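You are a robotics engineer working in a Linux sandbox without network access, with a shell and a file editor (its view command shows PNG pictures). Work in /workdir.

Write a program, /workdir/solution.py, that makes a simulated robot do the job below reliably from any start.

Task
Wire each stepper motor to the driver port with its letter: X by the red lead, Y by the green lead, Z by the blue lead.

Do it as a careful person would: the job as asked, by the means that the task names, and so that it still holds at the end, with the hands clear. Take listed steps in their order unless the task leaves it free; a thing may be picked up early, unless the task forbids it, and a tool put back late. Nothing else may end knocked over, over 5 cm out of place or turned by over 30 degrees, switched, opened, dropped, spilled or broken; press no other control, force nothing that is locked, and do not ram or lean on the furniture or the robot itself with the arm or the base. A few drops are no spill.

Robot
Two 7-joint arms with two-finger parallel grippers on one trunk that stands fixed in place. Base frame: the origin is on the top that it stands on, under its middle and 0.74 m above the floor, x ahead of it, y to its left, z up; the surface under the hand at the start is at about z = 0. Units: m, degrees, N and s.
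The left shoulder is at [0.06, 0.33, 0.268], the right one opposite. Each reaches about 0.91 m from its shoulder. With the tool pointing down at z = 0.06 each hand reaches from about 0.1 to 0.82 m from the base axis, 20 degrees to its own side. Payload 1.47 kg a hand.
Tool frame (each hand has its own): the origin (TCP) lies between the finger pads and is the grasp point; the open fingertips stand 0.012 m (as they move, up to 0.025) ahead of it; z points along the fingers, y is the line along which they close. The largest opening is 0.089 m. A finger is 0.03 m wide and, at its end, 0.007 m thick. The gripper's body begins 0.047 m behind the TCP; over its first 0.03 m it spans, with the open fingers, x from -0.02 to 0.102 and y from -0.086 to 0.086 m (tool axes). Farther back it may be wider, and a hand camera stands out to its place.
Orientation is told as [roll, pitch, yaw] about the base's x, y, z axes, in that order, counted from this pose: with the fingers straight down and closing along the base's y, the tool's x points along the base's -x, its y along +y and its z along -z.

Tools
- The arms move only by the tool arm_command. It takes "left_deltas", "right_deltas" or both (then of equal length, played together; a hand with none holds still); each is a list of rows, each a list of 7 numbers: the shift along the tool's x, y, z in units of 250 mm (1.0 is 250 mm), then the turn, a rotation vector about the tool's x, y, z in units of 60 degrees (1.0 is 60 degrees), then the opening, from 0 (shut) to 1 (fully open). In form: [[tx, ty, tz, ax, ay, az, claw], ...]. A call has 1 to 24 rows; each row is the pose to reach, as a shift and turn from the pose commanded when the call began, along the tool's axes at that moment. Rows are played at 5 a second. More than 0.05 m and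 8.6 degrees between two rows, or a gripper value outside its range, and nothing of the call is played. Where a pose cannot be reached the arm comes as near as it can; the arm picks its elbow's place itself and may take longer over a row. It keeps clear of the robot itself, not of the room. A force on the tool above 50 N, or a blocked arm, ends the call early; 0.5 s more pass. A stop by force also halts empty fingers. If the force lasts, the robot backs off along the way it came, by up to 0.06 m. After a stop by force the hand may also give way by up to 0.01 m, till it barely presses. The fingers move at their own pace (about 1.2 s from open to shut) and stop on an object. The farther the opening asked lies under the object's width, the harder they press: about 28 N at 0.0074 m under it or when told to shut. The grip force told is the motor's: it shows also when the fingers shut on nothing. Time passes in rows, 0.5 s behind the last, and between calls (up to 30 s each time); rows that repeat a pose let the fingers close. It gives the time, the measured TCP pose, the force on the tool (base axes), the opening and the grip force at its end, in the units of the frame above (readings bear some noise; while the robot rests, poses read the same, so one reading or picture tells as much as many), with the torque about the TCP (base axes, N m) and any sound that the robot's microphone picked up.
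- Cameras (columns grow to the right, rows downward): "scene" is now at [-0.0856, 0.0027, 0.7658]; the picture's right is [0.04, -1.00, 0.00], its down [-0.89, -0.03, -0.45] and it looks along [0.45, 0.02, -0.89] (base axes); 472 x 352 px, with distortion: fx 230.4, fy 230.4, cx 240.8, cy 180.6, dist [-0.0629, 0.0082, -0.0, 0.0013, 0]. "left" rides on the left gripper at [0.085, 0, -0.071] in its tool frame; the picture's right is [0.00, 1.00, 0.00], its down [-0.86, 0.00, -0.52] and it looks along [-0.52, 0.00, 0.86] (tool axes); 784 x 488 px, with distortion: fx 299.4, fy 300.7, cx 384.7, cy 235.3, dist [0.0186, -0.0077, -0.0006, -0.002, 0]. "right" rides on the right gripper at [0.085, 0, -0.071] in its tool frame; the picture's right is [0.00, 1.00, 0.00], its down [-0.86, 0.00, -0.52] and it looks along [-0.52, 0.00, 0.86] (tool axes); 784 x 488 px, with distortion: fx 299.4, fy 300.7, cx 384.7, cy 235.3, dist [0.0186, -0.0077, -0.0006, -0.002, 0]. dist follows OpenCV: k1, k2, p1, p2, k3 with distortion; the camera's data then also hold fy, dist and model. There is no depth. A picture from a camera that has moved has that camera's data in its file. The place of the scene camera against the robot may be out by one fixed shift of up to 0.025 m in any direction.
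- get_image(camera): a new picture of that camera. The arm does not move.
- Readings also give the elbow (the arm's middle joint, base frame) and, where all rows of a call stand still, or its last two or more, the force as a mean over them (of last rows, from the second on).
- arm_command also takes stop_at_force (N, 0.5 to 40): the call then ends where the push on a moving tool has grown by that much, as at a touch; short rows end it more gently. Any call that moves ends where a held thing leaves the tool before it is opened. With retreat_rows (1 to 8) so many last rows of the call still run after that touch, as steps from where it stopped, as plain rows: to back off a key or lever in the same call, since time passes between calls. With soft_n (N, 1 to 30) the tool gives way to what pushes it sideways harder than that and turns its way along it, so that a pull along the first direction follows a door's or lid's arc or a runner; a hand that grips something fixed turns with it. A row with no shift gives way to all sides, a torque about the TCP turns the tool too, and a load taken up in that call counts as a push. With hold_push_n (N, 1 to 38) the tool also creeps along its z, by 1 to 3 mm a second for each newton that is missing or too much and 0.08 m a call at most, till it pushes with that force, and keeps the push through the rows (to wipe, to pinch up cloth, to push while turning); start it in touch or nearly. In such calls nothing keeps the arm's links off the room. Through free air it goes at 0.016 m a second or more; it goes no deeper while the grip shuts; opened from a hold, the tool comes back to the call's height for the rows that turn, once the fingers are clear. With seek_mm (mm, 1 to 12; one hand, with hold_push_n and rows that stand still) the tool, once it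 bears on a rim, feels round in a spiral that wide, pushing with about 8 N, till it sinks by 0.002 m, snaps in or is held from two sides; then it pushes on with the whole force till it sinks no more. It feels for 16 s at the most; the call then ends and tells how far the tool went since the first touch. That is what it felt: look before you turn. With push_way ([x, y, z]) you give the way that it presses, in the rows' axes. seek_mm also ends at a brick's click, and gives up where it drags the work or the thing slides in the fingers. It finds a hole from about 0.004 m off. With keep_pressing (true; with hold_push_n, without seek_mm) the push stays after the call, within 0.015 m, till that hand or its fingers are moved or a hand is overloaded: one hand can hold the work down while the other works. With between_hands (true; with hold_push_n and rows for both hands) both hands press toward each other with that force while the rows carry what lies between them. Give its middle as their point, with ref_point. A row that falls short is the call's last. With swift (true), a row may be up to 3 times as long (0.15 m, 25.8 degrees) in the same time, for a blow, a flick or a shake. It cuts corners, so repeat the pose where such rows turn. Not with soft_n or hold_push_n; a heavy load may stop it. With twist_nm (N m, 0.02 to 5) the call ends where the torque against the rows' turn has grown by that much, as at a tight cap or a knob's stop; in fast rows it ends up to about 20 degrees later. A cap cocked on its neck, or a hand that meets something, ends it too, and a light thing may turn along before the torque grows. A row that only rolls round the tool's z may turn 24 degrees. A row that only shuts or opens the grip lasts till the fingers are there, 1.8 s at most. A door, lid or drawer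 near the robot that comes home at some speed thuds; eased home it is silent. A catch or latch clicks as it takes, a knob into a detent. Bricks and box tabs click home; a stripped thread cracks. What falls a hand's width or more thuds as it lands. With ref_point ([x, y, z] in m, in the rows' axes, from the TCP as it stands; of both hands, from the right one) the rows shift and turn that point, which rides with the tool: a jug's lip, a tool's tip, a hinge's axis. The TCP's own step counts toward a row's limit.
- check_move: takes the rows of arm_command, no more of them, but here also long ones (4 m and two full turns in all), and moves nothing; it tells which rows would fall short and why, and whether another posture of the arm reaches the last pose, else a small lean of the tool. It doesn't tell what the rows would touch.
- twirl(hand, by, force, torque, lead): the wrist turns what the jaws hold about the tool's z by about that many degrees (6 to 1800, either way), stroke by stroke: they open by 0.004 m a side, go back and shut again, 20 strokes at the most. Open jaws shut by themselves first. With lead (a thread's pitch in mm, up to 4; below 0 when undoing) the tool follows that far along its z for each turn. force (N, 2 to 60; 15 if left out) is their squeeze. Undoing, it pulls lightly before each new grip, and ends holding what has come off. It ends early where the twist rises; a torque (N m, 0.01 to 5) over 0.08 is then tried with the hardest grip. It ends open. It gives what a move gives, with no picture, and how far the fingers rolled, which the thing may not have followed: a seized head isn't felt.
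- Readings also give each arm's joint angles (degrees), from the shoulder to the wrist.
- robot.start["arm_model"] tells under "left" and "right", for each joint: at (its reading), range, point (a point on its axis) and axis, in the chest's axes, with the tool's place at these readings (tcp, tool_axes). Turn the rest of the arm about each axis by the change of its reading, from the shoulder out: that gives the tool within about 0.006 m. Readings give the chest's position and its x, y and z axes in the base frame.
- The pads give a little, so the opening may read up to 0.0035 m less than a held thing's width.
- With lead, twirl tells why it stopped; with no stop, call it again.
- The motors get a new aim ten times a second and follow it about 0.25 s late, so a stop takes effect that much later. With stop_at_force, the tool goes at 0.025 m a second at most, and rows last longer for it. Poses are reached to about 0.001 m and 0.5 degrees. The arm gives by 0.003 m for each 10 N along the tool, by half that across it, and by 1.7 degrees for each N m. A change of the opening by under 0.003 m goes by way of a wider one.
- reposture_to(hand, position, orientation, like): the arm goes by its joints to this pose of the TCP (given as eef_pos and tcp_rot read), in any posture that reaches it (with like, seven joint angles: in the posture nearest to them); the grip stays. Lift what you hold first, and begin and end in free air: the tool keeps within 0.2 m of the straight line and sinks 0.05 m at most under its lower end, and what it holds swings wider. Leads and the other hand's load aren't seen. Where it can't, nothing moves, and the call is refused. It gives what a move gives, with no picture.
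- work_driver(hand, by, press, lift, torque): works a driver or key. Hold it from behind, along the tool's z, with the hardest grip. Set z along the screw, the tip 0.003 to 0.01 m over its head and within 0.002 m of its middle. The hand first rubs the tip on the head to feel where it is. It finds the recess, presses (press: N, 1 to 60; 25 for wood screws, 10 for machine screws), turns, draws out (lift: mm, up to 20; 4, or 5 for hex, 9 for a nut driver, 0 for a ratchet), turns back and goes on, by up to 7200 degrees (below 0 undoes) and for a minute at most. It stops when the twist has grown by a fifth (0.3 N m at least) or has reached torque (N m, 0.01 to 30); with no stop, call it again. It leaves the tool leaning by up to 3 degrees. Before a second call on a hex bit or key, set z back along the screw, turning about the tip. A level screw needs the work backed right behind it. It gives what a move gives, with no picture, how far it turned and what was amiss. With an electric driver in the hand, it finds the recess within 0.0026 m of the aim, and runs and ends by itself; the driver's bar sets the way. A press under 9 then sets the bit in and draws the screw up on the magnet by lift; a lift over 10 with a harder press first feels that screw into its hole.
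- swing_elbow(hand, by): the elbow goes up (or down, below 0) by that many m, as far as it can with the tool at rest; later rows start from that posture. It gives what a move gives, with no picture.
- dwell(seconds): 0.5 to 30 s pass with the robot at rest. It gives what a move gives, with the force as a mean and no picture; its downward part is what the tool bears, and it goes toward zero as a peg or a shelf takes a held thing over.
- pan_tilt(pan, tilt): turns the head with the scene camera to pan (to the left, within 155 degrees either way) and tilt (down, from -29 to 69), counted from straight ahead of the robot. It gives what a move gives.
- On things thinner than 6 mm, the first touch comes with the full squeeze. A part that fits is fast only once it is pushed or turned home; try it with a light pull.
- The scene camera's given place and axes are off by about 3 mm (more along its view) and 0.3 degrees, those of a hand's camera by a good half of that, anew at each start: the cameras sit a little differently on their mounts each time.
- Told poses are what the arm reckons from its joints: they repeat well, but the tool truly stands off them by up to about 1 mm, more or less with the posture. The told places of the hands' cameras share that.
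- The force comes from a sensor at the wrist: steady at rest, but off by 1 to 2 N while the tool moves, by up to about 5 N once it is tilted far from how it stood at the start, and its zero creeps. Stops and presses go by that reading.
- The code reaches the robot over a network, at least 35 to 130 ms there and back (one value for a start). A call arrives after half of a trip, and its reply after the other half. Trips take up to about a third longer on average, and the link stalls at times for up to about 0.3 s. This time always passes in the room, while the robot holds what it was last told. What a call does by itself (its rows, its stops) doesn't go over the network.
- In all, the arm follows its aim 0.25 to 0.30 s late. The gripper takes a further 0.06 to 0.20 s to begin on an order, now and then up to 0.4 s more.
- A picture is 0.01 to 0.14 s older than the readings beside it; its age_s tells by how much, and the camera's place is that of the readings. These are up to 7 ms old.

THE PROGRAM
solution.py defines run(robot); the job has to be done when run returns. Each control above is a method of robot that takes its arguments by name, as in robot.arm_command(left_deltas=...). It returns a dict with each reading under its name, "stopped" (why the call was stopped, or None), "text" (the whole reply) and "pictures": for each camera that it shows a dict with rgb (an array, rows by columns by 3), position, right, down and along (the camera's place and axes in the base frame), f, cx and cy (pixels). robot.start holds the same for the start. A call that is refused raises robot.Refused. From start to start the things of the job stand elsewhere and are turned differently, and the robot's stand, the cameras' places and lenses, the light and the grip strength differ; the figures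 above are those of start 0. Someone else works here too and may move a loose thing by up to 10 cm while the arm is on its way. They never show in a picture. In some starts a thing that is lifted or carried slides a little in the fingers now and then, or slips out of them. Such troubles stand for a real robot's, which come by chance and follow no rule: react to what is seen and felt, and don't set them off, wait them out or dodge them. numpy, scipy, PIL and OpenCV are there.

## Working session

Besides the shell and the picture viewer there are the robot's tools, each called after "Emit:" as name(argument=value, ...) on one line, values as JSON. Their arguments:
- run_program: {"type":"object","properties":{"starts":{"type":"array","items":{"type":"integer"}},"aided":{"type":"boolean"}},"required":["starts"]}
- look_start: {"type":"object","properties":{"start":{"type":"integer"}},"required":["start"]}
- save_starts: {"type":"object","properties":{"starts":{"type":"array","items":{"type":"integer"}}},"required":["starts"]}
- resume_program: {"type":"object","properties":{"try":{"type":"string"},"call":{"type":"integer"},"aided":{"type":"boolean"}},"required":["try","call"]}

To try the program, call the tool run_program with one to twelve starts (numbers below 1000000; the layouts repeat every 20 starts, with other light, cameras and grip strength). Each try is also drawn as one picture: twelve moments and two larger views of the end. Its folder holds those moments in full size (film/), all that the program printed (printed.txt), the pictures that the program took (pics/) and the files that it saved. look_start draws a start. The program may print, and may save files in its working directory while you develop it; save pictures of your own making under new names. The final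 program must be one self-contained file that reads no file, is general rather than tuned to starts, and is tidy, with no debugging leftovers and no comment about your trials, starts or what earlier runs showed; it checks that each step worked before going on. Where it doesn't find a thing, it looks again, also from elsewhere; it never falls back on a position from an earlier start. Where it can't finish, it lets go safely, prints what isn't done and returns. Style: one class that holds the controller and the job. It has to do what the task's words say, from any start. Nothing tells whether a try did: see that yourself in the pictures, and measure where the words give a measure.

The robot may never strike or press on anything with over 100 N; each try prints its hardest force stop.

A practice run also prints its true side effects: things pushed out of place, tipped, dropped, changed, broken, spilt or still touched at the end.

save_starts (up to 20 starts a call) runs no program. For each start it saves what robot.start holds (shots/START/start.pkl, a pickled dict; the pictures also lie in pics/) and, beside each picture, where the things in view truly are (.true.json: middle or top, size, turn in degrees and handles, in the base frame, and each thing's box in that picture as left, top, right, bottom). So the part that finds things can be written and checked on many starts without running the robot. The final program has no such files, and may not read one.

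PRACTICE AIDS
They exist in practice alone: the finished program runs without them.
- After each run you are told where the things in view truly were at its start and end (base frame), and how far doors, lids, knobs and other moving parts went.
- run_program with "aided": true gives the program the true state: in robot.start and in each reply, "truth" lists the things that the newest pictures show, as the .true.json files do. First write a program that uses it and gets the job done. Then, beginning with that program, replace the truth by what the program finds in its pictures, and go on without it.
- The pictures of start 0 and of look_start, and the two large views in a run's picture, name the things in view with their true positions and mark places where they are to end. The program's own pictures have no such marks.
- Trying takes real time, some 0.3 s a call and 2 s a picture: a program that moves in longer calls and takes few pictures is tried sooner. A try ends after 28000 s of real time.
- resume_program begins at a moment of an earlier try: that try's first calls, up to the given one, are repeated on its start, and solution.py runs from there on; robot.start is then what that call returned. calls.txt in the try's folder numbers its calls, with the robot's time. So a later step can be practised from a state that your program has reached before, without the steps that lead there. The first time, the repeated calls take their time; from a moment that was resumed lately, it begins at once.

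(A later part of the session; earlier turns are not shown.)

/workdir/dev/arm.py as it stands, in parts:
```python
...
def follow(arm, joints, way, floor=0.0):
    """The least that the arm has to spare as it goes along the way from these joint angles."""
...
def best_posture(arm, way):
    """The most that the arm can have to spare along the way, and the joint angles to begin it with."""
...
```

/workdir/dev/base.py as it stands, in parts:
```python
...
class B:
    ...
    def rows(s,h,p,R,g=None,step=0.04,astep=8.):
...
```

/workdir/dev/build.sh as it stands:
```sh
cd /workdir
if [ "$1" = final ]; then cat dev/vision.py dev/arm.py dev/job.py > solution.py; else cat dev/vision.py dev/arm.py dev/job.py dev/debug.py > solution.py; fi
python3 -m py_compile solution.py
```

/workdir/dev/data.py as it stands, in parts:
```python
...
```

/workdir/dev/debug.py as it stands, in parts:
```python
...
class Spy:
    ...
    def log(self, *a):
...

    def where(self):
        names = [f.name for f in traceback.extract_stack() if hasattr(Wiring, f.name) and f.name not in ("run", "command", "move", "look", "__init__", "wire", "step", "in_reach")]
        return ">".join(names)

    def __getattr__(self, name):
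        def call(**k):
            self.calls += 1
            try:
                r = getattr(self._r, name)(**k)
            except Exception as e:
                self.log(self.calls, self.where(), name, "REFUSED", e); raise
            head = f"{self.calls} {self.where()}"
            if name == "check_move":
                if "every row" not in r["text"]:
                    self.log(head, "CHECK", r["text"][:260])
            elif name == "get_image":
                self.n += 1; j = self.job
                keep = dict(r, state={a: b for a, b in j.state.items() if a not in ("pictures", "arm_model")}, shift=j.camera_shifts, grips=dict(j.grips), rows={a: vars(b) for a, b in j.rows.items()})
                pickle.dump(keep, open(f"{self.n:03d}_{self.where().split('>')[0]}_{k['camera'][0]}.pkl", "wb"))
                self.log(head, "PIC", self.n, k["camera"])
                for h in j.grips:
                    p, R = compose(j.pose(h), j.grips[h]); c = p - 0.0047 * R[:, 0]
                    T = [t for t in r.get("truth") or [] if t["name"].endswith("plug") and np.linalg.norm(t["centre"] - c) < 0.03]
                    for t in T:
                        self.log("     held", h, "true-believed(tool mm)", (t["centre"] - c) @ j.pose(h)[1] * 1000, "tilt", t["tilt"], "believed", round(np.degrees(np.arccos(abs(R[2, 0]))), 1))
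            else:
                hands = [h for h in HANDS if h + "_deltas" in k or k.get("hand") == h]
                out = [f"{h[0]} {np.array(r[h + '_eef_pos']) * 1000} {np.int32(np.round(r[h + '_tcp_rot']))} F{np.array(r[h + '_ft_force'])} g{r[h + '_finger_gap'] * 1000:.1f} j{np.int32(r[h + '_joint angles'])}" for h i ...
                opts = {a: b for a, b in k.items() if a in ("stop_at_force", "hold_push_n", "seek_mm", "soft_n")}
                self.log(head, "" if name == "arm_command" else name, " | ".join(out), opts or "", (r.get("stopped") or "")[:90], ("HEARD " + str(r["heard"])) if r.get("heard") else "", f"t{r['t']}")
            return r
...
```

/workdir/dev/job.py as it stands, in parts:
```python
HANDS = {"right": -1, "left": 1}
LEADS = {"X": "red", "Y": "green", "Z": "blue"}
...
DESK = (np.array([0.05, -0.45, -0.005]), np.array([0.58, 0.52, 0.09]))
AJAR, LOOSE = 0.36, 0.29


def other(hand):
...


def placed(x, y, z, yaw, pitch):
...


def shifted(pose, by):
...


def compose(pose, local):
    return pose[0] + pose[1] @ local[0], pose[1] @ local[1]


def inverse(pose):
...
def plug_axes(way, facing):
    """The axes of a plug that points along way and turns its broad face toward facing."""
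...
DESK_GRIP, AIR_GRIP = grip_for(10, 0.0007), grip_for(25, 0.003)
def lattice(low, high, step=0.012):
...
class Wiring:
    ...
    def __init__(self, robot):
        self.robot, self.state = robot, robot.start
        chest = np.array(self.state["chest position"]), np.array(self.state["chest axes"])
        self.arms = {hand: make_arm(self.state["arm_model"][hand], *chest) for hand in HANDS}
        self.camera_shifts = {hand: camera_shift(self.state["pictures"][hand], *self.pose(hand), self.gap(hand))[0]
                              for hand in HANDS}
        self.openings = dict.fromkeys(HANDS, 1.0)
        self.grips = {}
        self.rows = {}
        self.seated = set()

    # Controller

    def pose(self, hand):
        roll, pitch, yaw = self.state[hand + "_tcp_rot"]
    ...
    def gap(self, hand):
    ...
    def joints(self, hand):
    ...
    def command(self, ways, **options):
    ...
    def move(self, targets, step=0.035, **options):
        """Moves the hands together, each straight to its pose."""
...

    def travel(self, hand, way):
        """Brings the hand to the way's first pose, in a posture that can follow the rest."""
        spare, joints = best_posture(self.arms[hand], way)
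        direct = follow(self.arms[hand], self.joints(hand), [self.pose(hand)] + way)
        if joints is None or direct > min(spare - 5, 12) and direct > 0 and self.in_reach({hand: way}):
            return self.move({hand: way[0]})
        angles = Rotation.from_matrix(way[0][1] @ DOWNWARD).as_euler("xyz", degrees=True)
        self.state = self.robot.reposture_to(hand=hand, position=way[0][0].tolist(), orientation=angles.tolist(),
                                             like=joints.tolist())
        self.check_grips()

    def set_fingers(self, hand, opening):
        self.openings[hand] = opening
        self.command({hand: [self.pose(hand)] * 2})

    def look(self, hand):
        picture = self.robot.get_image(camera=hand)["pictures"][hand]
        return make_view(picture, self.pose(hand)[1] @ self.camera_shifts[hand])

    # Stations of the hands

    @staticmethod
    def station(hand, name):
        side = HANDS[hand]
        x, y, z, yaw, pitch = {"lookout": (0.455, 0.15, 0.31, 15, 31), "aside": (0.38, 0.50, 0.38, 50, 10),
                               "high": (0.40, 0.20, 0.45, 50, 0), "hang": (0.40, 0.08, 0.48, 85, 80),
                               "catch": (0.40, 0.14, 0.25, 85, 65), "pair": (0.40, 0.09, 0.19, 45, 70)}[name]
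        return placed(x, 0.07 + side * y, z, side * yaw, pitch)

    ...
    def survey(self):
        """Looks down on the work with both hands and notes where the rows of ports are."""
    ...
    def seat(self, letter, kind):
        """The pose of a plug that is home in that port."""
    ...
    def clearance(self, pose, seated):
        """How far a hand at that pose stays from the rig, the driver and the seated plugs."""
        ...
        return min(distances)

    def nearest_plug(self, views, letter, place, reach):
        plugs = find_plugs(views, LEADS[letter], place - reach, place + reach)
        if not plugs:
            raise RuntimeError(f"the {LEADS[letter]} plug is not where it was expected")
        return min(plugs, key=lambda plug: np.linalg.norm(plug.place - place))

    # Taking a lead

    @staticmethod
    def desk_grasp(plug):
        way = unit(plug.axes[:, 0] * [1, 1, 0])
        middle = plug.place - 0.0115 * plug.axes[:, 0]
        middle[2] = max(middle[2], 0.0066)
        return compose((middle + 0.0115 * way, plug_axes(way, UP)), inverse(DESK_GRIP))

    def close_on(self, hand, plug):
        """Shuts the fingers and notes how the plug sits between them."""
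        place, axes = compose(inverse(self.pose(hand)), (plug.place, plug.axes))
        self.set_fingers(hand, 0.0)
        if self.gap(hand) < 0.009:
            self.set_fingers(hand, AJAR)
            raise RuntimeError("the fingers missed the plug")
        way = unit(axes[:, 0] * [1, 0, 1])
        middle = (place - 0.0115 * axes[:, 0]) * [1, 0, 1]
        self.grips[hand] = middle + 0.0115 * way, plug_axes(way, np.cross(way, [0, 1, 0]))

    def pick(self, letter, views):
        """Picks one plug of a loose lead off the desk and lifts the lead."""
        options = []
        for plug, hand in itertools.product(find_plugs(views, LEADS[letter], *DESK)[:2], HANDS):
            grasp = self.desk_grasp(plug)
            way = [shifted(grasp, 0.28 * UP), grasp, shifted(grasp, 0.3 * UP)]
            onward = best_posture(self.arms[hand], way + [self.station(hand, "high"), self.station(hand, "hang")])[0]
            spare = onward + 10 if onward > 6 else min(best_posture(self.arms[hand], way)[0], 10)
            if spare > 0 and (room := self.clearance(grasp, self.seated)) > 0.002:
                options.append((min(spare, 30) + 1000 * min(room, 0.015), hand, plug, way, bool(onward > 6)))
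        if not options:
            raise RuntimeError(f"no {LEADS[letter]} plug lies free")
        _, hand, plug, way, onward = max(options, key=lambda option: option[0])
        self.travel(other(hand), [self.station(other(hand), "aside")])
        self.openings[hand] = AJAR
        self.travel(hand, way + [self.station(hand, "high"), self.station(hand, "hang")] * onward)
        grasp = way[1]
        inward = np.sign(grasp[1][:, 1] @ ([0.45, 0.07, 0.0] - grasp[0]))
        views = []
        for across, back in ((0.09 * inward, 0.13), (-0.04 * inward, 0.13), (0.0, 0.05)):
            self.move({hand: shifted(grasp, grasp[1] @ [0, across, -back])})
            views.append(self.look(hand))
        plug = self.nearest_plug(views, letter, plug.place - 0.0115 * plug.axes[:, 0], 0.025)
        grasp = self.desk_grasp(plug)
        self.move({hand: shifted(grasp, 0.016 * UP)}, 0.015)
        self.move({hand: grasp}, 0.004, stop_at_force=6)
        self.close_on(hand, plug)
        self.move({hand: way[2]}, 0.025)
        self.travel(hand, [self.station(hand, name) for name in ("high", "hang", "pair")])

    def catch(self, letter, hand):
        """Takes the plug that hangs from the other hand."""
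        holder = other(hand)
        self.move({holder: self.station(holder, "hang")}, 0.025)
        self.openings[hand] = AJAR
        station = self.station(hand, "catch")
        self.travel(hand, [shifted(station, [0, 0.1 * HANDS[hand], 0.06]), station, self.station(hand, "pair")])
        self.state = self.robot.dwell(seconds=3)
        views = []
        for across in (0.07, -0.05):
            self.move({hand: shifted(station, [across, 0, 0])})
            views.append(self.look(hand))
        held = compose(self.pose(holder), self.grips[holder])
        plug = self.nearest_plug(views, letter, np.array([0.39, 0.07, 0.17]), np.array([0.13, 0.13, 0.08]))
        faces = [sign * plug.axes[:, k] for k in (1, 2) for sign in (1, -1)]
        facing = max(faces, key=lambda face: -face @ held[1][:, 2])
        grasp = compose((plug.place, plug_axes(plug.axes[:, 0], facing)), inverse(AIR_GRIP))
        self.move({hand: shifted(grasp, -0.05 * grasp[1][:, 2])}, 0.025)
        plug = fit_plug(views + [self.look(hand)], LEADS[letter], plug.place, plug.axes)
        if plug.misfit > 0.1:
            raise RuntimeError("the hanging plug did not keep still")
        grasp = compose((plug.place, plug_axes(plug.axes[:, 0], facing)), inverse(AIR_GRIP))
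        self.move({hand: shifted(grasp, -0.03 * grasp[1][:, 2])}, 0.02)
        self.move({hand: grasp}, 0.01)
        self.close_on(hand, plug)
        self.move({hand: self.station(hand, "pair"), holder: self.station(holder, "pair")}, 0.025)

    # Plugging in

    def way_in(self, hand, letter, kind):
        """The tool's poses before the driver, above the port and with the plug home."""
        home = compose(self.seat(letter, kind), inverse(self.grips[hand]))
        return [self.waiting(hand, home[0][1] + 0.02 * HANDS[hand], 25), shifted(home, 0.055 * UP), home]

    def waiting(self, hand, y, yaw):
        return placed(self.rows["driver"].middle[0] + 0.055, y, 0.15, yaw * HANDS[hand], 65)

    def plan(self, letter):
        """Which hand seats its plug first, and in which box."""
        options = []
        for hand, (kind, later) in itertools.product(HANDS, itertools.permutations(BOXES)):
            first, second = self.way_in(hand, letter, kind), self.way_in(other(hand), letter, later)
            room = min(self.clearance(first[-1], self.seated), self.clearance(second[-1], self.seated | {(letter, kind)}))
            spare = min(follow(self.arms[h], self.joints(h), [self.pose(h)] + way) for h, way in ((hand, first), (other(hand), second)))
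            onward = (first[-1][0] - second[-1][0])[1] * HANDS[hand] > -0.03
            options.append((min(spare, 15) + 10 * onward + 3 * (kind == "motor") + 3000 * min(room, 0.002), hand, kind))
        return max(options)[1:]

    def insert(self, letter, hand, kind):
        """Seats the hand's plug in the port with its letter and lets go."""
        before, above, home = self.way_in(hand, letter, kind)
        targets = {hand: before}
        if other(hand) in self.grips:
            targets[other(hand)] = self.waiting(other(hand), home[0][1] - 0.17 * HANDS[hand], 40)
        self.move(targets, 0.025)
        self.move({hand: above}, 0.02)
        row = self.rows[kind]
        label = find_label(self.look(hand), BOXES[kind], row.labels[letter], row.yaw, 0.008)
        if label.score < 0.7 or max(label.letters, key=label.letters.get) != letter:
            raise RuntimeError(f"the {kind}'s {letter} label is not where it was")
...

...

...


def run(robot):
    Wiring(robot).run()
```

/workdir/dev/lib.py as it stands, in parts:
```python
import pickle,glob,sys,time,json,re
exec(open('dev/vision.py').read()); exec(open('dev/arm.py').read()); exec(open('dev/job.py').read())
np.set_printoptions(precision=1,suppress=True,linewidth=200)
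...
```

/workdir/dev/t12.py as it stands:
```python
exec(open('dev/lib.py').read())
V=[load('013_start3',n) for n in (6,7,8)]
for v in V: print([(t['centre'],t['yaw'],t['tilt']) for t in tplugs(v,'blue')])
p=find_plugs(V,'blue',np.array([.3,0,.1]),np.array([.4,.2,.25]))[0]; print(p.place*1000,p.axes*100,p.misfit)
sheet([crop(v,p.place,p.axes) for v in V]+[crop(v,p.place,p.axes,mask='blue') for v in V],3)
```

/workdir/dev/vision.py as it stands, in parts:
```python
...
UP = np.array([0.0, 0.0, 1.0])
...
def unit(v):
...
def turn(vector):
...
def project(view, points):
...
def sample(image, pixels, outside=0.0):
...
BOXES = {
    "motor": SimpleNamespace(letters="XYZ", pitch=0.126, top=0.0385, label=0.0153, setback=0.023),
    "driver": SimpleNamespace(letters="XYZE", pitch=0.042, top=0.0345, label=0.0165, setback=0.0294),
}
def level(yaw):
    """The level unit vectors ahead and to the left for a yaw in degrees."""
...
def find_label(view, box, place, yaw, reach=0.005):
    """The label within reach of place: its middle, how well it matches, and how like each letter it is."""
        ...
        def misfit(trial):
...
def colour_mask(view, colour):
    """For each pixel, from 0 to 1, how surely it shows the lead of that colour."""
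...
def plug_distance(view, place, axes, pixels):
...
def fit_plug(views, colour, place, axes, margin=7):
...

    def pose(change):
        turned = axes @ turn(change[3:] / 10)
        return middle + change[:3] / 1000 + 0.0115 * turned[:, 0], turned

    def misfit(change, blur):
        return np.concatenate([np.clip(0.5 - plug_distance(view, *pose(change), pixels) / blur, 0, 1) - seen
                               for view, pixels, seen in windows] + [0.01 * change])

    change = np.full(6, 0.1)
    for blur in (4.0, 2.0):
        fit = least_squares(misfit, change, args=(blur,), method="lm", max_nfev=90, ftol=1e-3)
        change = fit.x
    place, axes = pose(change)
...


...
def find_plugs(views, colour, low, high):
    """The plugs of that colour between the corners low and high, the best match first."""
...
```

View /workdir/view/a.png

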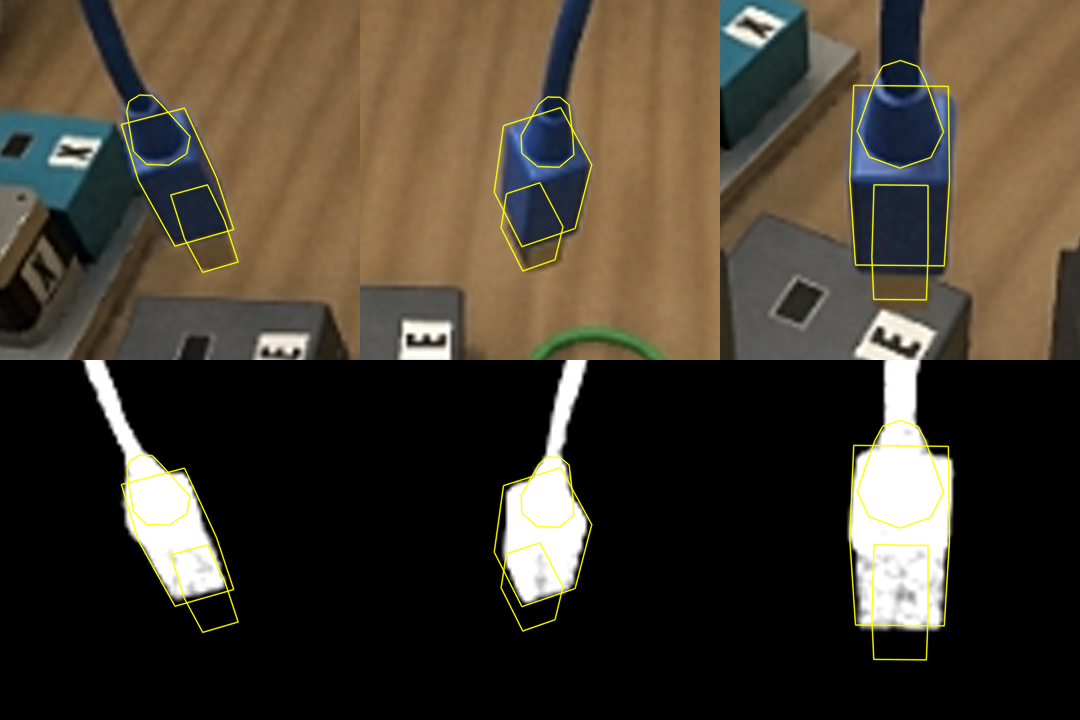

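View /workdir/view/b.png

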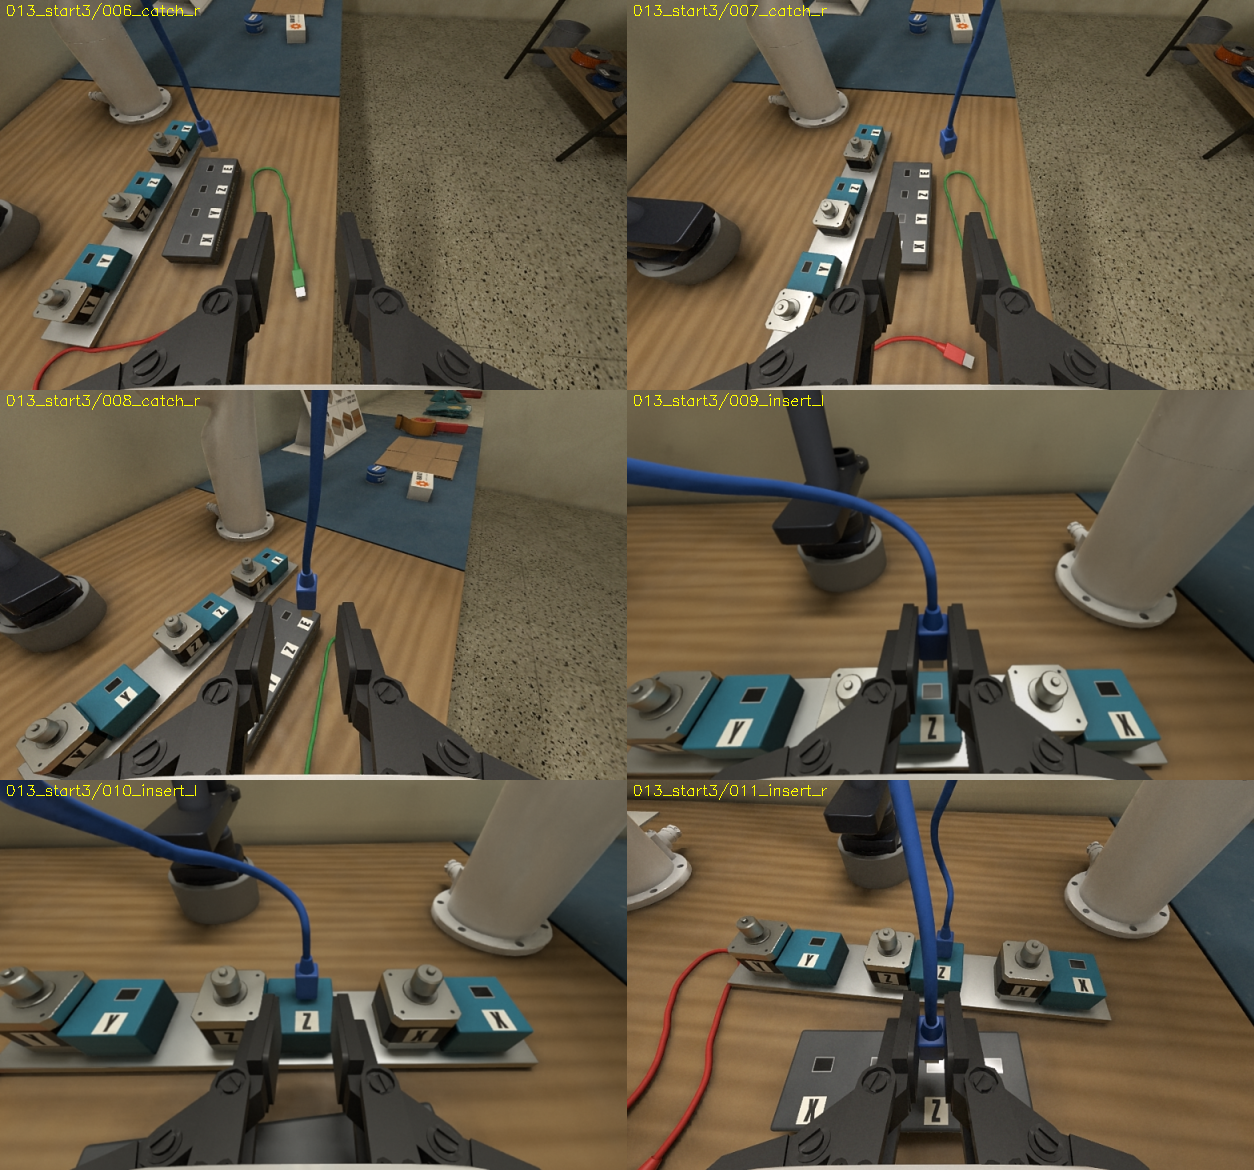

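```bash
cd /workdir; cat dev/t6.py; ls runs/007_start20; grep -v move runs/010_start3/log.txt | awk 'NR%6==0' | cut -c1-200
```

```text
from data import *
from vision import *
import time
np.set_printoptions(precision=1,suppress=True,linewidth=170)
def draw(v,p,k=4,h=45):
    c=project(v,p.place-.012*p.axes[:,0]).round().astype(int); im=np.pad(v.rgb,((h,h),(h,h),(0,0)))[max(c[1],0):max(c[1],0)+2*h,max(c[0],0):max(c[0],0)+2*h]
    if im.shape[:2]!=(2*h,2*h): return np.zeros((2*h*k,2*h*k,3),np.uint8)
    im=cv2.resize(im[:,:,::-1].astype(np.uint8),None,fx=k,fy=k,interpolation=cv2.INTER_CUBIC)
    for part in (BODY,RELIEF,TIP):
        q=(project(v,p.place+part@p.axes.T)-c+h+.5)*k-.5
        cv2.polylines(im,[cv2.convexHull(np.int32(q.round()))],True,(0,255,255),1)
    return im
if __name__=='__main__':
  ims=[];E=[]
  for d in sorted(glob.glob('runs/007_start*')):
    t=pickle.load(open(d+'/truth.pkl','rb')); sh=shifts(d)
    for col in ('red','green','blue'):
        vs=[view(d,col+'_0',sh),view(d,col+'_1',sh)]
        t0=time.time(); P=find_plugs(vs,col,(.1,-.35,-.005),(.52,.45,.1)); out=[]
        for p in P:
            c=p.place-.0047*p.axes[:,0]; g=min(t[col+' plug'],key=lambda g:np.linalg.norm(g['centre']-c))
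            a,l=level(g['yaw']+90); e=(c-g['centre']+[0,0,.0005])*1000; A=p.axes
            row=[e@a,e@l,e[2],np.degrees(np.arctan2(A[:,0]@l,A[:,0]@a)),np.degrees(np.arcsin(A[2,0])),np.degrees(np.arcsin(A[2,1]))]
            E.append(row); out.append(f"{np.array(row)} {p.misfit:.3f}")
        print(d[-2:],col[0],' | '.join(out),round(time.time()-t0,1))
        if len(ims)<20 and P: ims+=[draw(v,P[0]) for v in vs]
  print(np.median(E,0))
  cv2.imwrite('view/a.png',np.vstack([np.hstack(ims[i:i+5]) for i in (0,5,10)]))
blue_0.pkl
blue_1.pkl
calls.txt
film
film.png
green_0.pkl
green_1.pkl
left_over.pkl
left_ports.pkl
pics
printed.txt
red_0.pkl
red_1.pkl
right_over.pkl
right_ports.pkl
right_ports2.pkl
solution.py
truth.pkl
0 [([0.4, -0.017, 0.398], 180.0, 90), ([0.376, 0.077, 0.025], 20.0, 8)]
1 [([0.413, -0.012, 0.397], -135.0, 90), ([0.342, 0.054, 0.022], 64.0, 5)]
2 [([0.395, 0.002, 0.392], -120.0, 40), ([0.304, 0.034, 0.068], 85.0, 7)]
3 [([0.341, -0.009, 0.383], -120.0, 1), ([0.272, 0.007, 0.082], 91.0, 6)]
4 [([0.395, -0.026, 0.427], -175.0, 107), ([0.299, 0.019, 0.049], 3.0, 26)]
```

```bash
cd /workdir; python3 dev/t6.py | tail -38 > /tmp/old.txt; python3 - <<'E'
s=open('dev/vision.py').read()
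old=s[s.index("    def misfit(change, blur):"):s.index("    for blur in (4.0, 2.0):")]
new='''    def misfit(change, blur):
        swell, offsets = change[6], change[7:].reshape(-1, 2)
        return np.concatenate([np.clip(0.5 - (plug_distance(view, *pose(change), pixels + offset) - swell) / blur, 0, 1) - seen
                               for (view, pixels, seen), offset in zip(windows, offsets)]
                              + [0.01 * change[:6], [3 * swell], 1.5 * offsets.ravel()])

    change = np.full(7 + 2 * len(views), 0.1)
'''
s=s.replace(old,new).replace("turn(change[3:] / 10)","turn(change[3:6] / 10)").replace('max_nfev=90','max_nfev=12 * len(change)')
open('dev/vision.py','w').write(s)
E
python3 dev/t6.py | tail -38 > /tmp/new.txt; paste -d'\n' /tmp/old.txt /tmp/new.txt | cut -c1-150; python3 dev/t12.py
```

```text
20 r [ 0.4 -2.  -1.6  0.5  6.7 -2. ] 0.036 | [ 1.  -2.4 -2.5  1.2  3.9  1.7] 0.039 0.4
20 r [-0.1 -2.  -1.4 -0.3  0.4 -2.5] 0.012 | [ 0.6 -2.2 -2.1 -0.6 -1.4 -1.1] 0.014 0.7
20 g [ 0.2  0.3  0.3 -0.2 -0.4 22. ] 0.017 | [ 0.2 -0.6  0.7 -0.1  0.1 82.2] 0.019 0.6
20 g [ 0.1 -0.6  0.8 -0.1  0.7 82.4] 0.012 | [ 0.1  0.  -0.6 -0.4 -0.9 11.1] 0.015 1.9
20 b [-0.4  0.7 -0.8  0.9 -7.1  2.6] 0.015 | [-0.1  0.6  0.6  3.3 10.4 79.6] 0.020 0.8
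20 b [-0.3  0.7 -1.   0.9 -7.   2.6] 0.015 | [ 0.3  0.  -0.7 -0.6 -1.7 -5.7] 0.015 1.6
21 r [-0.3  0.  -0.4 -0.6 -1.2 -2.8] 0.009 | [-0.7 -0.2 -0.1  0.1 -2.   1.3] 0.015 0.4
21 r [-0.3  0.  -0.5 -0.6 -1.7 -2.1] 0.009 | [-0.6 -0.2 -0.2  0.  -2.3  1.3] 0.015 0.7
21 g [ 0.1 -0.2  0.2 -0.3 -1.1  0.6] 0.015 | [-0.4 -0.2  0.2 -0.2 -1.9  0.3] 0.015 0.3
21 g [-0.1 -0.3  0.6 -0.5  0.4 88.1] 0.012 | [-0.6 -0.4  0.6 -0.6 -0.3 86. ] 0.013 0.7
21 b [-0.8  0.1  0.8 -2.1 -2.1 78.3] 0.081 | [-1.   0.3 -0.3  0.4 -3.8 85.1] 0.083 0.5
21 b [-0.3  0.4 -0.2  0.5  0.1 -2.4] 0.062 | [  0.    0.2   0.7  -1.1   1.  -10. ] 0.067 1.3
22 r [-0.8  0.3 -0.8  0.1 -1.1  2.2] 0.015 | [-0.4 -0.1 -0.4 -0.1 -1.6  0.9] 0.016 0.4
22 r [-0.8  0.3 -0.9  0.  -1.2  2.3] 0.014 | [-0.3 -0.2 -0.7  0.  -0.6  1.1] 0.015 0.9
22 g [-1.1 -1.7 -1.  -0.5 -1.   0.7] 0.017 | [-0.9 -1.8 -1.6 -0.6 -1.4  0.7] 0.020 0.6
22 g [-1.1 -1.9 -1.3 -0.7 -0.9 85.9] 0.013 | [-1.3 -1.7 -0.8 -0.5 -1.2 88.1] 0.014 1.5
22 b [ 0.3  0.8 -0.3 -0.   6.1  3.1] 0.025 | [ 0.7 -0.7 -0.3  1.4  8.9 -3. ] 0.042 0.4
22 b [-0.1  0.9 -0.2  0.8 -1.1  3.3] 0.014 | [ 0.3 -0.5 -0.4  0.4  1.1 -1.7] 0.018 0.9
24 r [ 1.3 -0.6 -0.1 -0.7 -2.4 -4.7] 0.010 | [ 0.4 -0.2 -0.   0.2 -1.2  1.6] 0.010 0.4
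24 r [ 1.2 -0.6 -0.2 -0.6 -2.6 -4.5] 0.008 | [ 0.4 -0.2 -0.1  0.2 -1.3  1.6] 0.010 0.7
24 g [ 0.7  0.   1.2 -0.6 -0.6 87.6] 0.017 | [ 1.1 -0.1  0.8  0.2 -2.1 -0.8] 0.017 0.4
24 g [ 0.7  0.   1.2 -0.4 -0.2 88. ] 0.012 | [ 1.  -0.2  1.1 -0.2  0.2 86.6] 0.013 0.6
24 b [ 0.3 -1.1 -1.2 -0.4  1.3 -9.6] 0.030 | [-0.5 -0.7 -1.  -0.8 -3.4 84.1] 0.046 0.4
24 b [ 0.3 -1.1 -1.4 -1.3 -2.2 -5.7] 0.020 | [ 0.2 -0.8 -0.7 -1.1 -0.6 -4.4] 0.034 0.7
25 r [ 0.3 -0.8 -0.6  0.5 -0.6 -2.8] 0.010 | [-0.1 -0.1 -0.5  0.5 -0.6 -1.6] 0.016 0.8
25 r [ 0.2 -0.8 -0.6 -0.2 -2.8 -2.9] 0.007 | [-0.3 -0.2 -0.6  0.2 -4.5 -1.6] 0.012 1.7
25 g [-0.   0.2 -0.2  1.  -0.6  0.8] 0.015 | [ 0.7 -0.5 -0.3  0.5 -1.1  0.1] 0.016 0.4
25 g [-0.   0.2 -0.2  1.  -0.5  0.7] 0.014 | [ 0.7 -0.5 -0.4  0.5 -1.4 -0.1] 0.015 0.6
25 b [-0.8 -0.  -1.3 -1.4 -3.3 -4.4] 0.020 | [-0.8  0.4 -0.6 -1.3 -4.1 -4.1] 0.028 0.4
25 b [-0.5  0.4 -0.8 -0.6 -0.5 -4.7] 0.016 | [-0.6 -0.1 -1.6 -1.1 -2.6 -2.1] 0.016 0.7
26 r [ 0.3  0.5 -0.7 -1.2 -2.3 -0.4] 0.008 | [ -0.    0.5  -0.2  -0.4 -10.5  -0.1] 0.024 0.8
26 r [ 0.3  0.4 -0.8 -1.3 -2.4 -1.1] 0.008 | [-0.   0.5 -0.6 -0.5 -9.9  0.4] 0.016 1.6
26 g [-0.1 -0.3 -0.7 -0.1 -1.1 85.7] 0.024 | [-0.6 -0.4 -0.5 -0.5 -3.9 85.4] 0.026 0.4
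26 g [-0.1 -0.2 -0.9 -0.2 -1.1 85.9] 0.018 | [-0.6 -0.4 -0.6 -0.7 -3.5 85.8] 0.020 0.6
26 b [-0.5 -0.1 -0.5 -0.2 -7.1 -1.1] 0.018 | [ -0.5  -0.6  -0.1  -2.2  -4.5 -10.7] 0.020 0.8
26 b [-0.2 -0.5 -0.2 -1.4 -2.5 -8. ] 0.015 | [-0.5 -0.1 -0.6 -0.2 -7.1 -0.7] 0.017 1.6
28 r [-0.2  0.1  0.1 -0.1 -2.5 -1.9] 0.011 | [ 0.1 -1.1 -0.4 -0.8 -1.8 -0.2] 0.011 0.4
28 r [-0.2  0.1 -0.  -0.1 -2.1 -1.9] 0.010 | [ 0.1 -1.1 -0.5 -0.6 -1.2 -1.3] 0.011 0.7
28 g [ 0.4 -0.2  0.3  0.3 -0.9  1.4] 0.018 | [ 0.3 -0.4  0.2 -0.1 -0.9  0.5] 0.021 0.4
28 g [ 0.5 -0.1  0.3  0.2 -0.5  1.7] 0.017 | [ 0.4 -0.3  0.   0.1 -0.7  0.1] 0.018 0.7
28 b [-0.6 -0.4 -0.5 -0.6 -0.2 -9.2] 0.016 | [-1.4  0.2 -0.8  0.3 -6.1 -0.2] 0.022 0.8
28 b [-0.7 -0.4 -0.5 -1.1 -2.6 -7.4] 0.013 | [-1.4  0.3 -0.9  0.3 -7.7  0.3] 0.020 1.6
29 r [-0.7 -0.4 -0.6 -0.3 -0.5 -1.7] 0.010 | [-1.1 -0.2 -0.7 -0.4 -2.2  1.4] 0.014 0.6
29 r [-0.7 -0.4 -0.8 -0.5 -1.2 -2. ] 0.009 | [-1.1 -0.2 -0.9 -0.1 -3.6  1.3] 0.012 1.2
29 g [ 0.5 -1.  -0.6 -0.3 -0.7  0.5] 0.015 | [ 0.5 -0.9 -0.4 -0.1 -0.2  0.2] 0.018 0.4
29 g [ 0.4 -1.1 -0.9 -0.3 -0.8  0.5] 0.015 | [ 0.5 -0.8 -0.6 -0.1 -0.4  0. ] 0.017 0.7
29 b [ 0.8 -0.1 -0.  -0.7  1.4 -3.3] 0.017 | [ 1.1 -0.5 -0.6 -0.8  1.  -6.5] 0.021 0.4
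29 b [ 0.7 -0.   0.  -0.8 -0.8 -3.4] 0.014 | [ 1.  -0.5 -0.6 -1.8 -2.7 -4.9] 0.017 0.8
32 r [-0.8 -0.3 -0.9  0.1 -5.7  5.5] 0.012 | [ 0.  -0.4 -1.2 -0.5 -1.5 -0.5] 0.013 1.2
32 r [-0.1 -0.4 -1.1 -1.1 -2.9 -2. ] 0.008 | [-0.9 -0.4 -1.2 -0.3 -6.8  1.1] 0.013 2.2
32 g [ 1.3 -0.1  0.7 -0.2 -0.3 89. ] 0.015 | [ 0.7 -0.3 -0.3 -0.1 -0.6 84.7] 0.017 0.7
32 g [ 1.3 -0.1  0.7 -0.2 -0.1 89.4] 0.011 | [ 0.7 -0.3 -0.1 -0.3  0.2 85.1] 0.012 1.3
32 b [ 0.2  0.1  0.6  0.3 -2.2  3.2] 0.014 | [ 0.6  0.   0.4  0.8  0.2 -4.8] 0.022 0.4
32 b [ 0.3  0.   0.6  0.2 -2.   3.3] 0.013 | [ 0.4 -0.2  0.2 -0.2 -3.6 -6.7] 0.018 0.7
34 r [-0.8 -0.2 -0.4 -0.2 -1.7 -2.4] 0.010 | [-0.5 -1.5 -1.7 -0.5 -1.1  2.6] 0.017 0.4
34 r [-0.8 -0.2 -0.6 -0.3 -1.2 -2.2] 0.008 | [-0.6 -1.4 -1.6 -0.6 -1.4  0.3] 0.015 0.6
34 g [ 0.3 -1.3 -0.6 -0.3 -1.3  0.8] 0.015 | [ 0.2 -0.9  0.2 -0.3  0.3  1.3] 0.016 0.4
34 g [ 0.3 -1.3 -0.5 -0.3 -1.3  0.9] 0.015 | [ 0.2 -0.9  0.1 -0.3 -0.4  0.8] 0.015 0.7
34 b [ 0.4 -0.7 -1.5 -1.2 -3.3 -5.8] 0.013 | [-1.  -0.4 -1.  -0.4 -3.6 -3.5] 0.016 0.4
34 b [-0.8 -0.4 -1.1 -0.2 -2.  -3.6] 0.013 | [ 0.4 -0.7 -1.5 -1.3 -3.8 -5.2] 0.013 0.8
35 r [-0.3  0.3  0.  -0.1 -1.3 -0.9] 0.010 | [-0.5  0.3 -0.   0.2 -3.3  2.3] 0.014 0.4
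35 r [-0.3  0.2 -0.2 -0.  -1.2 -1.1] 0.010 | [-0.3  0.3 -0.3  0.2 -0.8  2.2] 0.013 0.8
35 g [ 0.6  0.5 -0.6  0.  -0.1  2.6] 0.014 | [-0.   0.1 -0.6 -0.1 -0.9  1.5] 0.015 0.4
35 g [ 0.4  0.5 -0.7 -0.1 -0.9 84. ] 0.013 | [-0.   0.1 -0.8 -0.1 -1.   1.4] 0.014 0.7
35 b [ 0.5  0.4  0.2 -0.5 -0.7 -6.6] 0.016 | [-0.   0.4  0.6 -0.4 -1.8 -3.6] 0.017 0.4
35 b [ 0.4  0.4  0.1 -1.  -2.5 -5.3] 0.014 | [ 0.1  0.4  0.5 -0.2 -1.2 -3.7] 0.015 0.8
39 r [-1.2  0.1 -0.9  0.4  1.5 -2.7] 0.020 | [-0.7 -0.5 -1.9  1.1  1.5  0.8] 0.022 0.8
39 r [-1.  -0.4 -1.7 -0.1 -2.4 -1.2] 0.009 | [-1.5  0.1 -1.  -0.1 -1.8 -2.7] 0.010 1.6
39 g [ 0.5 -1.6  0.6  0.2 -0.5 88.7] 0.013 | [-0.2 -1.8 -0.5  0.8 -1.7  0.5] 0.018 0.7
39 g [ 0.4 -1.6  0.6  0.2  0.1 89.1] 0.010 | [-0.2 -1.9 -0.3  0.3 -0.1 85.3] 0.012 1.7
39 b [-0.3  0.4  0.1 -2.9 -6.  -6.4] 0.018 | [ -0.9   0.7   0.5  -0.9 -11.3  -2.8] 0.023 0.8
39 b [-0.1  0.3 -0.2 -1.9 -3.5 -5.5] 0.012 | [-0.4  0.7  0.  -0.5 -4.1 -2.7] 0.013 1.7
[-0.  -0.2 -0.4 -0.2 -1.1  0.5]
[-0.  -0.2 -0.5 -0.3 -1.2 -0. ]
[([0.352, 0.082, 0.17], 115.0, 8), ([0.399, 0.129, 0.464], -5.0, 1)]
[([0.352, 0.082, 0.17], 115.0, 8), ([0.399, 0.129, 0.464], -5.0, 1)]
[([0.352, 0.082, 0.17], 115.0, 8), ([0.399, 0.129, 0.464], -5.0, 1)]
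[349.7  83.2 164.2] [[ -4.7 -40.9  91.1]
 [ 11.5  90.4  41.2]
 [-99.2  12.5   0.5]] 0.037550249195246695
```

```bash
cd /workdir; python3 - <<'E'
s=open('dev/job.py').read()
s=s.replace('''AJAR, LOOSE = 0.36, 0.29
''','''CATCH = np.array([0.405, 0.07, 0.165])
AJAR, LOOSE = 0.36, 0.29
''')
s=s.replace('''        self.seated = set()

''','''        self.seated = set()
        self.letter = None
        self.setbacks = 0

''',1)
i=s.index("    # Taking a lead"); j=s.index("def run(robot):")
s=s[:i]+'''    # Taking a lead

    @staticmethod
    def lying(plug, view):
        """The pose of a plug at rest, set flat on the desk if that is about where it was seen."""
        way, middle = plug.axes[:, 0], plug.place - 0.0115 * plug.axes[:, 0]
        if abs(middle[2] - 0.0065) < 0.004 and abs(way[2]) < 0.15:
            way = unit(way * [1, 1, 0])
            middle = view.at + (middle - view.at) * (view.at[2] - 0.0065) / (view.at[2] - middle[2])
        return middle + 0.0115 * way, plug_axes(way, UP)

    @staticmethod
    def desk_grasp(plug):
        way = unit(plug[1][:, 0] * [1, 1, 0])
        return compose((plug[0] + 0.0115 * (way - plug[1][:, 0]), plug_axes(way, UP)), inverse(DESK_GRIP))

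    def close_on(self, hand, plug):
        """Shuts the fingers and notes how the plug sits between them."""
        self.set_fingers(hand, 0.0)
        if self.gap(hand) < 0.009:
            self.open_and_back_off(hand, AJAR)
            raise RuntimeError("the fingers missed the plug")
        place, axes = compose(inverse(self.pose(hand)), plug)
        way = unit(axes[:, 0] * [1, 0, 1])
        middle = (place - 0.0115 * axes[:, 0]) * [1, 0, 1]
        self.grips[hand] = middle + 0.0115 * way, plug_axes(way, np.cross(way, [0, 1, 0]))

    def open_and_back_off(self, hand, opening):
        self.grips.pop(hand, None)
        self.set_fingers(hand, opening)
        self.move({hand: backed(self.pose(hand), 0.05)}, 0.015)

    def fit_to_insert(self, hand):
        """Whether the hand holds its plug across the wide side and with the metal tip free."""
        return 0.014 < self.gap(hand) < 0.0165 and self.grips[hand][1][0, 0] < -0.7

    def pick(self, views):
        """Picks one plug of the loose lead off the desk and lifts it."""
        options = []
        for plug, hand in itertools.product(find_plugs(views, LEADS[self.letter], *DESK)[:2], HANDS):
            grasp = self.desk_grasp(self.lying(plug, views[0]))
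            way = [shifted(grasp, 0.28 * UP), grasp, shifted(grasp, 0.3 * UP)]
            whole = way + [self.station(hand, "high"), self.station(hand, "hang")]
            spare = best_posture(self.arms[hand], whole)[0]
            if spare < 5:
                whole, spare = way, min(best_posture(self.arms[hand], way)[0], 10) / 2
            if spare > 0 and (room := self.clearance(grasp, self.seated)) > 0.002:
                options.append((min(spare, 25) + 1000 * min(room, 0.015), hand, plug, whole))
        if not options:
            raise RuntimeError(f"no {LEADS[self.letter]} plug lies free")
        _, hand, plug, way = max(options, key=lambda option: option[0])
        self.travel(other(hand), [self.station(other(hand), "aside")])
        self.openings[hand] = AJAR
        self.travel(hand, way)
        grasp = way[1]
        inward = np.sign(grasp[1][:, 1] @ ([0.45, 0.07, 0.0] - grasp[0]))
        views = self.look_round(hand, grasp, (0.09 * inward, 0.13), (-0.04 * inward, 0.13), (0.0, 0.05))
        plug = self.lying(self.nearest_plug(views, plug.place - 0.0115 * plug.axes[:, 0], 0.025), views[-1])
        grasp = self.desk_grasp(plug)
        self.move({hand: shifted(grasp, 0.016 * UP)}, 0.015)
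        self.move({hand: grasp}, 0.004, stop_at_force=6)
        self.close_on(hand, plug)
        self.move({hand: way[2]}, 0.025)
        self.travel(hand, [self.station(hand, name) for name in ("high", "hang", "pair")])

    def present(self, hand, plug):
        """Turns and shifts the holding hand till the hanging plug shows this hand a broad face."""
        holder, options = other(hand), []
        for spin, sign in itertools.product(range(-60, 61, 15), (1, -1)):
            change = turn(np.radians(spin) * UP)
            motion = CATCH - change @ plug[0], change
            hanging = compose(motion, (plug[0], plug[1] * [1, sign, sign]))
            hold, grasp = compose(motion, self.pose(holder)), compose(hanging, inverse(AIR_GRIP))
            spare = min(self.spare(holder, [hold, self.station(holder, "pair")]),
                        self.spare(hand, [backed(grasp, 0.07), grasp, self.station(hand, "pair")]))
            options.append((min(spare, 30) - abs(spin) / 20, hold, hanging))
        _, hold, hanging = max(options, key=lambda option: option[0])
        self.move({holder: hold}, 0.015)
        return hanging

    def catch(self, hand):
        """Lets the lead hang from the other hand and takes its lower plug."""
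        holder, station = other(hand), self.station(hand, "catch")
        self.move({holder: self.station(holder, "hang")}, 0.025)
        self.openings[hand] = AJAR
        self.travel(hand, [shifted(station, [0, 0.1 * HANDS[hand], 0.06]), station, self.station(hand, "pair")])
        self.state = self.robot.dwell(seconds=2)
        views = self.look_round(hand, station, (0.1 * HANDS[hand], 0.0), (-0.04 * HANDS[hand], 0.0))
        seen = self.nearest_plug(views, CATCH, np.array([0.13, 0.13, 0.08]))
        plug = seen.place, seen.axes
        for _ in range(2):
            self.move({hand: station}, 0.025)
            plug = self.present(hand, plug)
            grasp = compose(plug, inverse(AIR_GRIP))
            self.move({hand: backed(grasp, 0.08)}, 0.025)
            self.state = self.robot.dwell(seconds=2)
            views = self.look_round(hand, grasp, (0.07, 0.08), (-0.07, 0.08), (0.0, 0.05))
            seen = self.nearest_plug(views, plug[0] - 0.0115 * plug[1][:, 0], 0.03)
            facing = max(np.vstack([seen.axes.T[1:], -seen.axes.T[1:]]), key=lambda face: face @ plug[1][:, 2])
            plug = seen.place, plug_axes(seen.axes[:, 0], facing)
            grasp = compose(plug, inverse(AIR_GRIP))
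            self.move({hand: backed(grasp, 0.03)}, 0.02)
            self.move({hand: grasp}, 0.01)
            self.close_on(hand, plug)
            if self.fit_to_insert(hand):
                return self.move({h: self.station(h, "pair") for h in HANDS}, 0.025)
            self.open_and_back_off(hand, AJAR)
            plug = plug[0], plug_axes(plug[1][:, 0], plug[1][:, 1])
        raise RuntimeError("the hanging plug would not sit in the fingers")

    def let_hang(self, hand):
        """Lets go of this hand's plug once it hangs from the other hand."""
        self.move({h: self.station(h, "pair") for h in HANDS}, 0.025)
        below = placed(0.40, 0.07 + 0.03 * HANDS[hand], 0.2, 70 * HANDS[hand], 70)
        self.move({hand: below, other(hand): self.station(other(hand), "hang")}, 0.025)
        self.open_and_back_off(hand, 0.6)

    # Plugging in

    def way_in(self, hand, kind, grip):
        """The tool's poses before the driver, above the port and with the plug home."""
        home = compose(self.seat(self.letter, kind), inverse(grip))
        return [self.waiting(hand, home[0][1] + 0.02 * HANDS[hand], 25), shifted(home, 0.055 * UP), home]

    def waiting(self, hand, y, yaw):
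        return placed(self.rows["driver"].middle[0] + 0.055, y, 0.15, yaw * HANDS[hand], 65)

    def plan(self):
        """Which hand seats its plug first, and in which box."""
        options = []
        for hand, (kind, later) in itertools.product(HANDS, itertools.permutations(BOXES)):
            first = self.way_in(hand, kind, self.grips[hand])
            second = self.way_in(other(hand), later, self.grips[other(hand)])
            room = min(self.clearance(first[-1], self.seated),
                       self.clearance(second[-1], self.seated | {(self.letter, kind)}))
            spare = min(self.spare(hand, first), self.spare(other(hand), second))
            onward = (first[-1][0] - second[-1][0])[1] * HANDS[hand] > -0.03
            options.append((min(spare, 15) + 10 * onward + 3 * (kind == "motor") + 3000 * min(room, 0.002), hand, kind))
        return max(options)[1:]

    def approach(self, hand, kind, grip):
        """Brings the hand before the driver, with the other one beside it if that holds the lead."""
        way = self.way_in(hand, kind, grip)
        targets = {hand: way[0]}
        if other(hand) in self.grips:
            targets[other(hand)] = self.waiting(other(hand), way[-1][0][1] - 0.17 * HANDS[hand], 40)
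        self.move(targets, 0.025)
        return way

    def sight_label(self, view, kind):
        row = self.rows[kind]
        label = find_label(view, BOXES[kind], row.labels[self.letter], row.yaw, 0.008)
        if label.score < 0.7 or max(label.letters, key=label.letters.get) != self.letter:
            raise RuntimeError(f"the {kind}'s {self.letter} label is not where it was")
        row.labels[self.letter] = label.place

    def insert(self, hand, kind):
        """Seats the hand's plug in the port with its letter and lets go."""
        before, above, home = self.approach(hand, kind, self.grips[hand])
        self.move({hand: above}, 0.02)
        self.sight_label(self.look(hand), kind)
        home = self.way_in(hand, kind, self.grips[hand])[-1]
        self.move({hand: shifted(home, 0.022 * UP)}, 0.015)
        self.move({hand: shifted(home, 0.016 * UP)}, 0.004)
        self.look(hand)
        self.move({hand: shifted(home, -0.002 * UP)}, 0.002, stop_at_force=5)
        snapped = self.state.get("heard") == "snap"
        if not snapped:
            feel = {"seek_mm": 4} if (self.pose(hand)[0] - home[0])[2] > 0.008 else {}
            self.command({hand: [self.pose(hand)] * 6}, hold_push_n=16, push_way=(-UP @ home[1]).tolist(), **feel)
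            snapped = self.state.get("heard") == "snap"
        if not snapped:
            self.move({hand: shifted(self.pose(hand), 0.04 * UP)}, 0.01)
            self.move({hand: before}, 0.025)
            raise RuntimeError("the plug did not snap home")
        self.seated.add((self.letter, kind))
        self.open_and_back_off(hand, LOOSE)
        self.look(hand)
        self.move({hand: shifted(before, 0.03 * UP)}, 0.025)
        self.move({hand: placed(0.40, before[0][1] + 0.2 * HANDS[hand], 0.3, 45 * HANDS[hand], 35)})

    # The job

    def next_lead(self, letters, views):
        """The lead that lies over the driver if there is one, else the one with the shortest span."""
        row = self.rows["driver"]
        ahead, left = level(row.yaw)
        top = row.middle + lattice((-0.05, -0.08, 0.003), (0.005, 0.08, 0.02), 0.004) @ np.array([ahead, left, UP])

        def urgency(letter):
            seen = np.min([sample(colour_mask(view, LEADS[letter]), project(view, top)) for view in views], axis=0)
            span = np.linalg.norm(self.seat(letter, "motor")[0] - self.seat(letter, "driver")[0])
            return float(np.sum(seen > 0.5) > 8) - span

        return max(letters, key=urgency)

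    def step(self):
        """Does the next thing that the state of the work calls for; False once nothing is left."""
        open_ends = [kind for kind in BOXES if (self.letter, kind) not in self.seated]
        unfit = [hand for hand in self.grips if not self.fit_to_insert(hand)]
        if not self.grips:
            views = self.survey()
            letters = [letter for letter in LEADS if any((letter, kind) not in self.seated for kind in BOXES)]
            if not letters:
                return False
            self.letter = self.next_lead(letters, views)
            self.pick(views)
        elif len(self.grips) < len(open_ends):
            self.catch(other(*self.grips))
        elif len(self.grips) == 1:
            self.insert(*self.grips, *open_ends)
        elif unfit:
            self.let_hang(unfit[0])
        else:
            self.insert(*self.plan())
        return True

    def run(self):
        while self.setbacks < 3:
            try:
                if not self.step():
                    return
            except (RuntimeError, self.robot.Refused) as setback:
                self.setbacks += 1
                print(f"Setback: {setback}.")


'''+s[j:]
s=s.replace('''def compose(pose, local):''','''def backed(pose, by, across=0.0):
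    return shifted(pose, pose[1] @ [0.0, across, -by])


def compose(pose, local):''')
s=s.replace('''    def travel(self, hand, way):''','''    def spare(self, hand, way):
        return follow(self.arms[hand], self.joints(hand), [self.pose(hand)] + way)

    def travel(self, hand, way):''').replace("direct = follow(self.arms[hand], self.joints(hand), [self.pose(hand)] + way)","direct = self.spare(hand, way)")
s=s.replace('''    # Stations of the hands
''','''    def look_round(self, hand, pose, *offsets):
        """Views from beside and behind a pose of the tool."""
        views = []
        for across, back in offsets:
            self.move({hand: backed(pose, back, across)}, 0.03)
            views.append(self.look(hand))
        return views

    # Stations of the hands
''')
s=s.replace('''    def nearest_plug(self, views, letter, place, reach):
        plugs = find_plugs(views, LEADS[letter], place - reach, place + reach)
        if not plugs:
            raise RuntimeError(f"the {LEADS[letter]} plug''','''    def nearest_plug(self, views, place, reach):
        plugs = find_plugs(views, LEADS[self.letter], place - reach, place + reach)
        if not plugs:
            raise RuntimeError(f"the {LEADS[self.letter]} plug''')
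s=s.replace("(0.1 * HANDS[hand], 0.0), (-0.04 * HANDS[hand], 0.0)","(-0.1 * HANDS[hand], 0.0), (0.04 * HANDS[hand], 0.0)")
open('dev/job.py','w').write(s)
d=open('dev/debug.py').read()
d=d.replace('''def run(robot):
    global SPY
''','''def print(*a, file=None, _print=print, **k):
    if file is None and "SPY" in globals():
        SPY.log("!!!!", *a)
    _print(*a, file=file, **k)


def run(robot):
    global SPY
''')
d=d.replace('''                for h in j.grips:''','''                if "catch" in self.where() and r.get("truth"):
                    self.log("     true", [(t["centre"], t["yaw"], t["tilt"]) for t in r["truth"] if t["name"] == LEADS[j.letter] + " plug" and t["centre"][2] < 0.3])
                for h in j.grips if "catch" not in self.where() else ():''')
d=d.replace('"in_reach")','"in_reach", "look_round")')
open('dev/debug.py','w').write(d)
E
sh dev/build.sh
```

```text
(no output)
```

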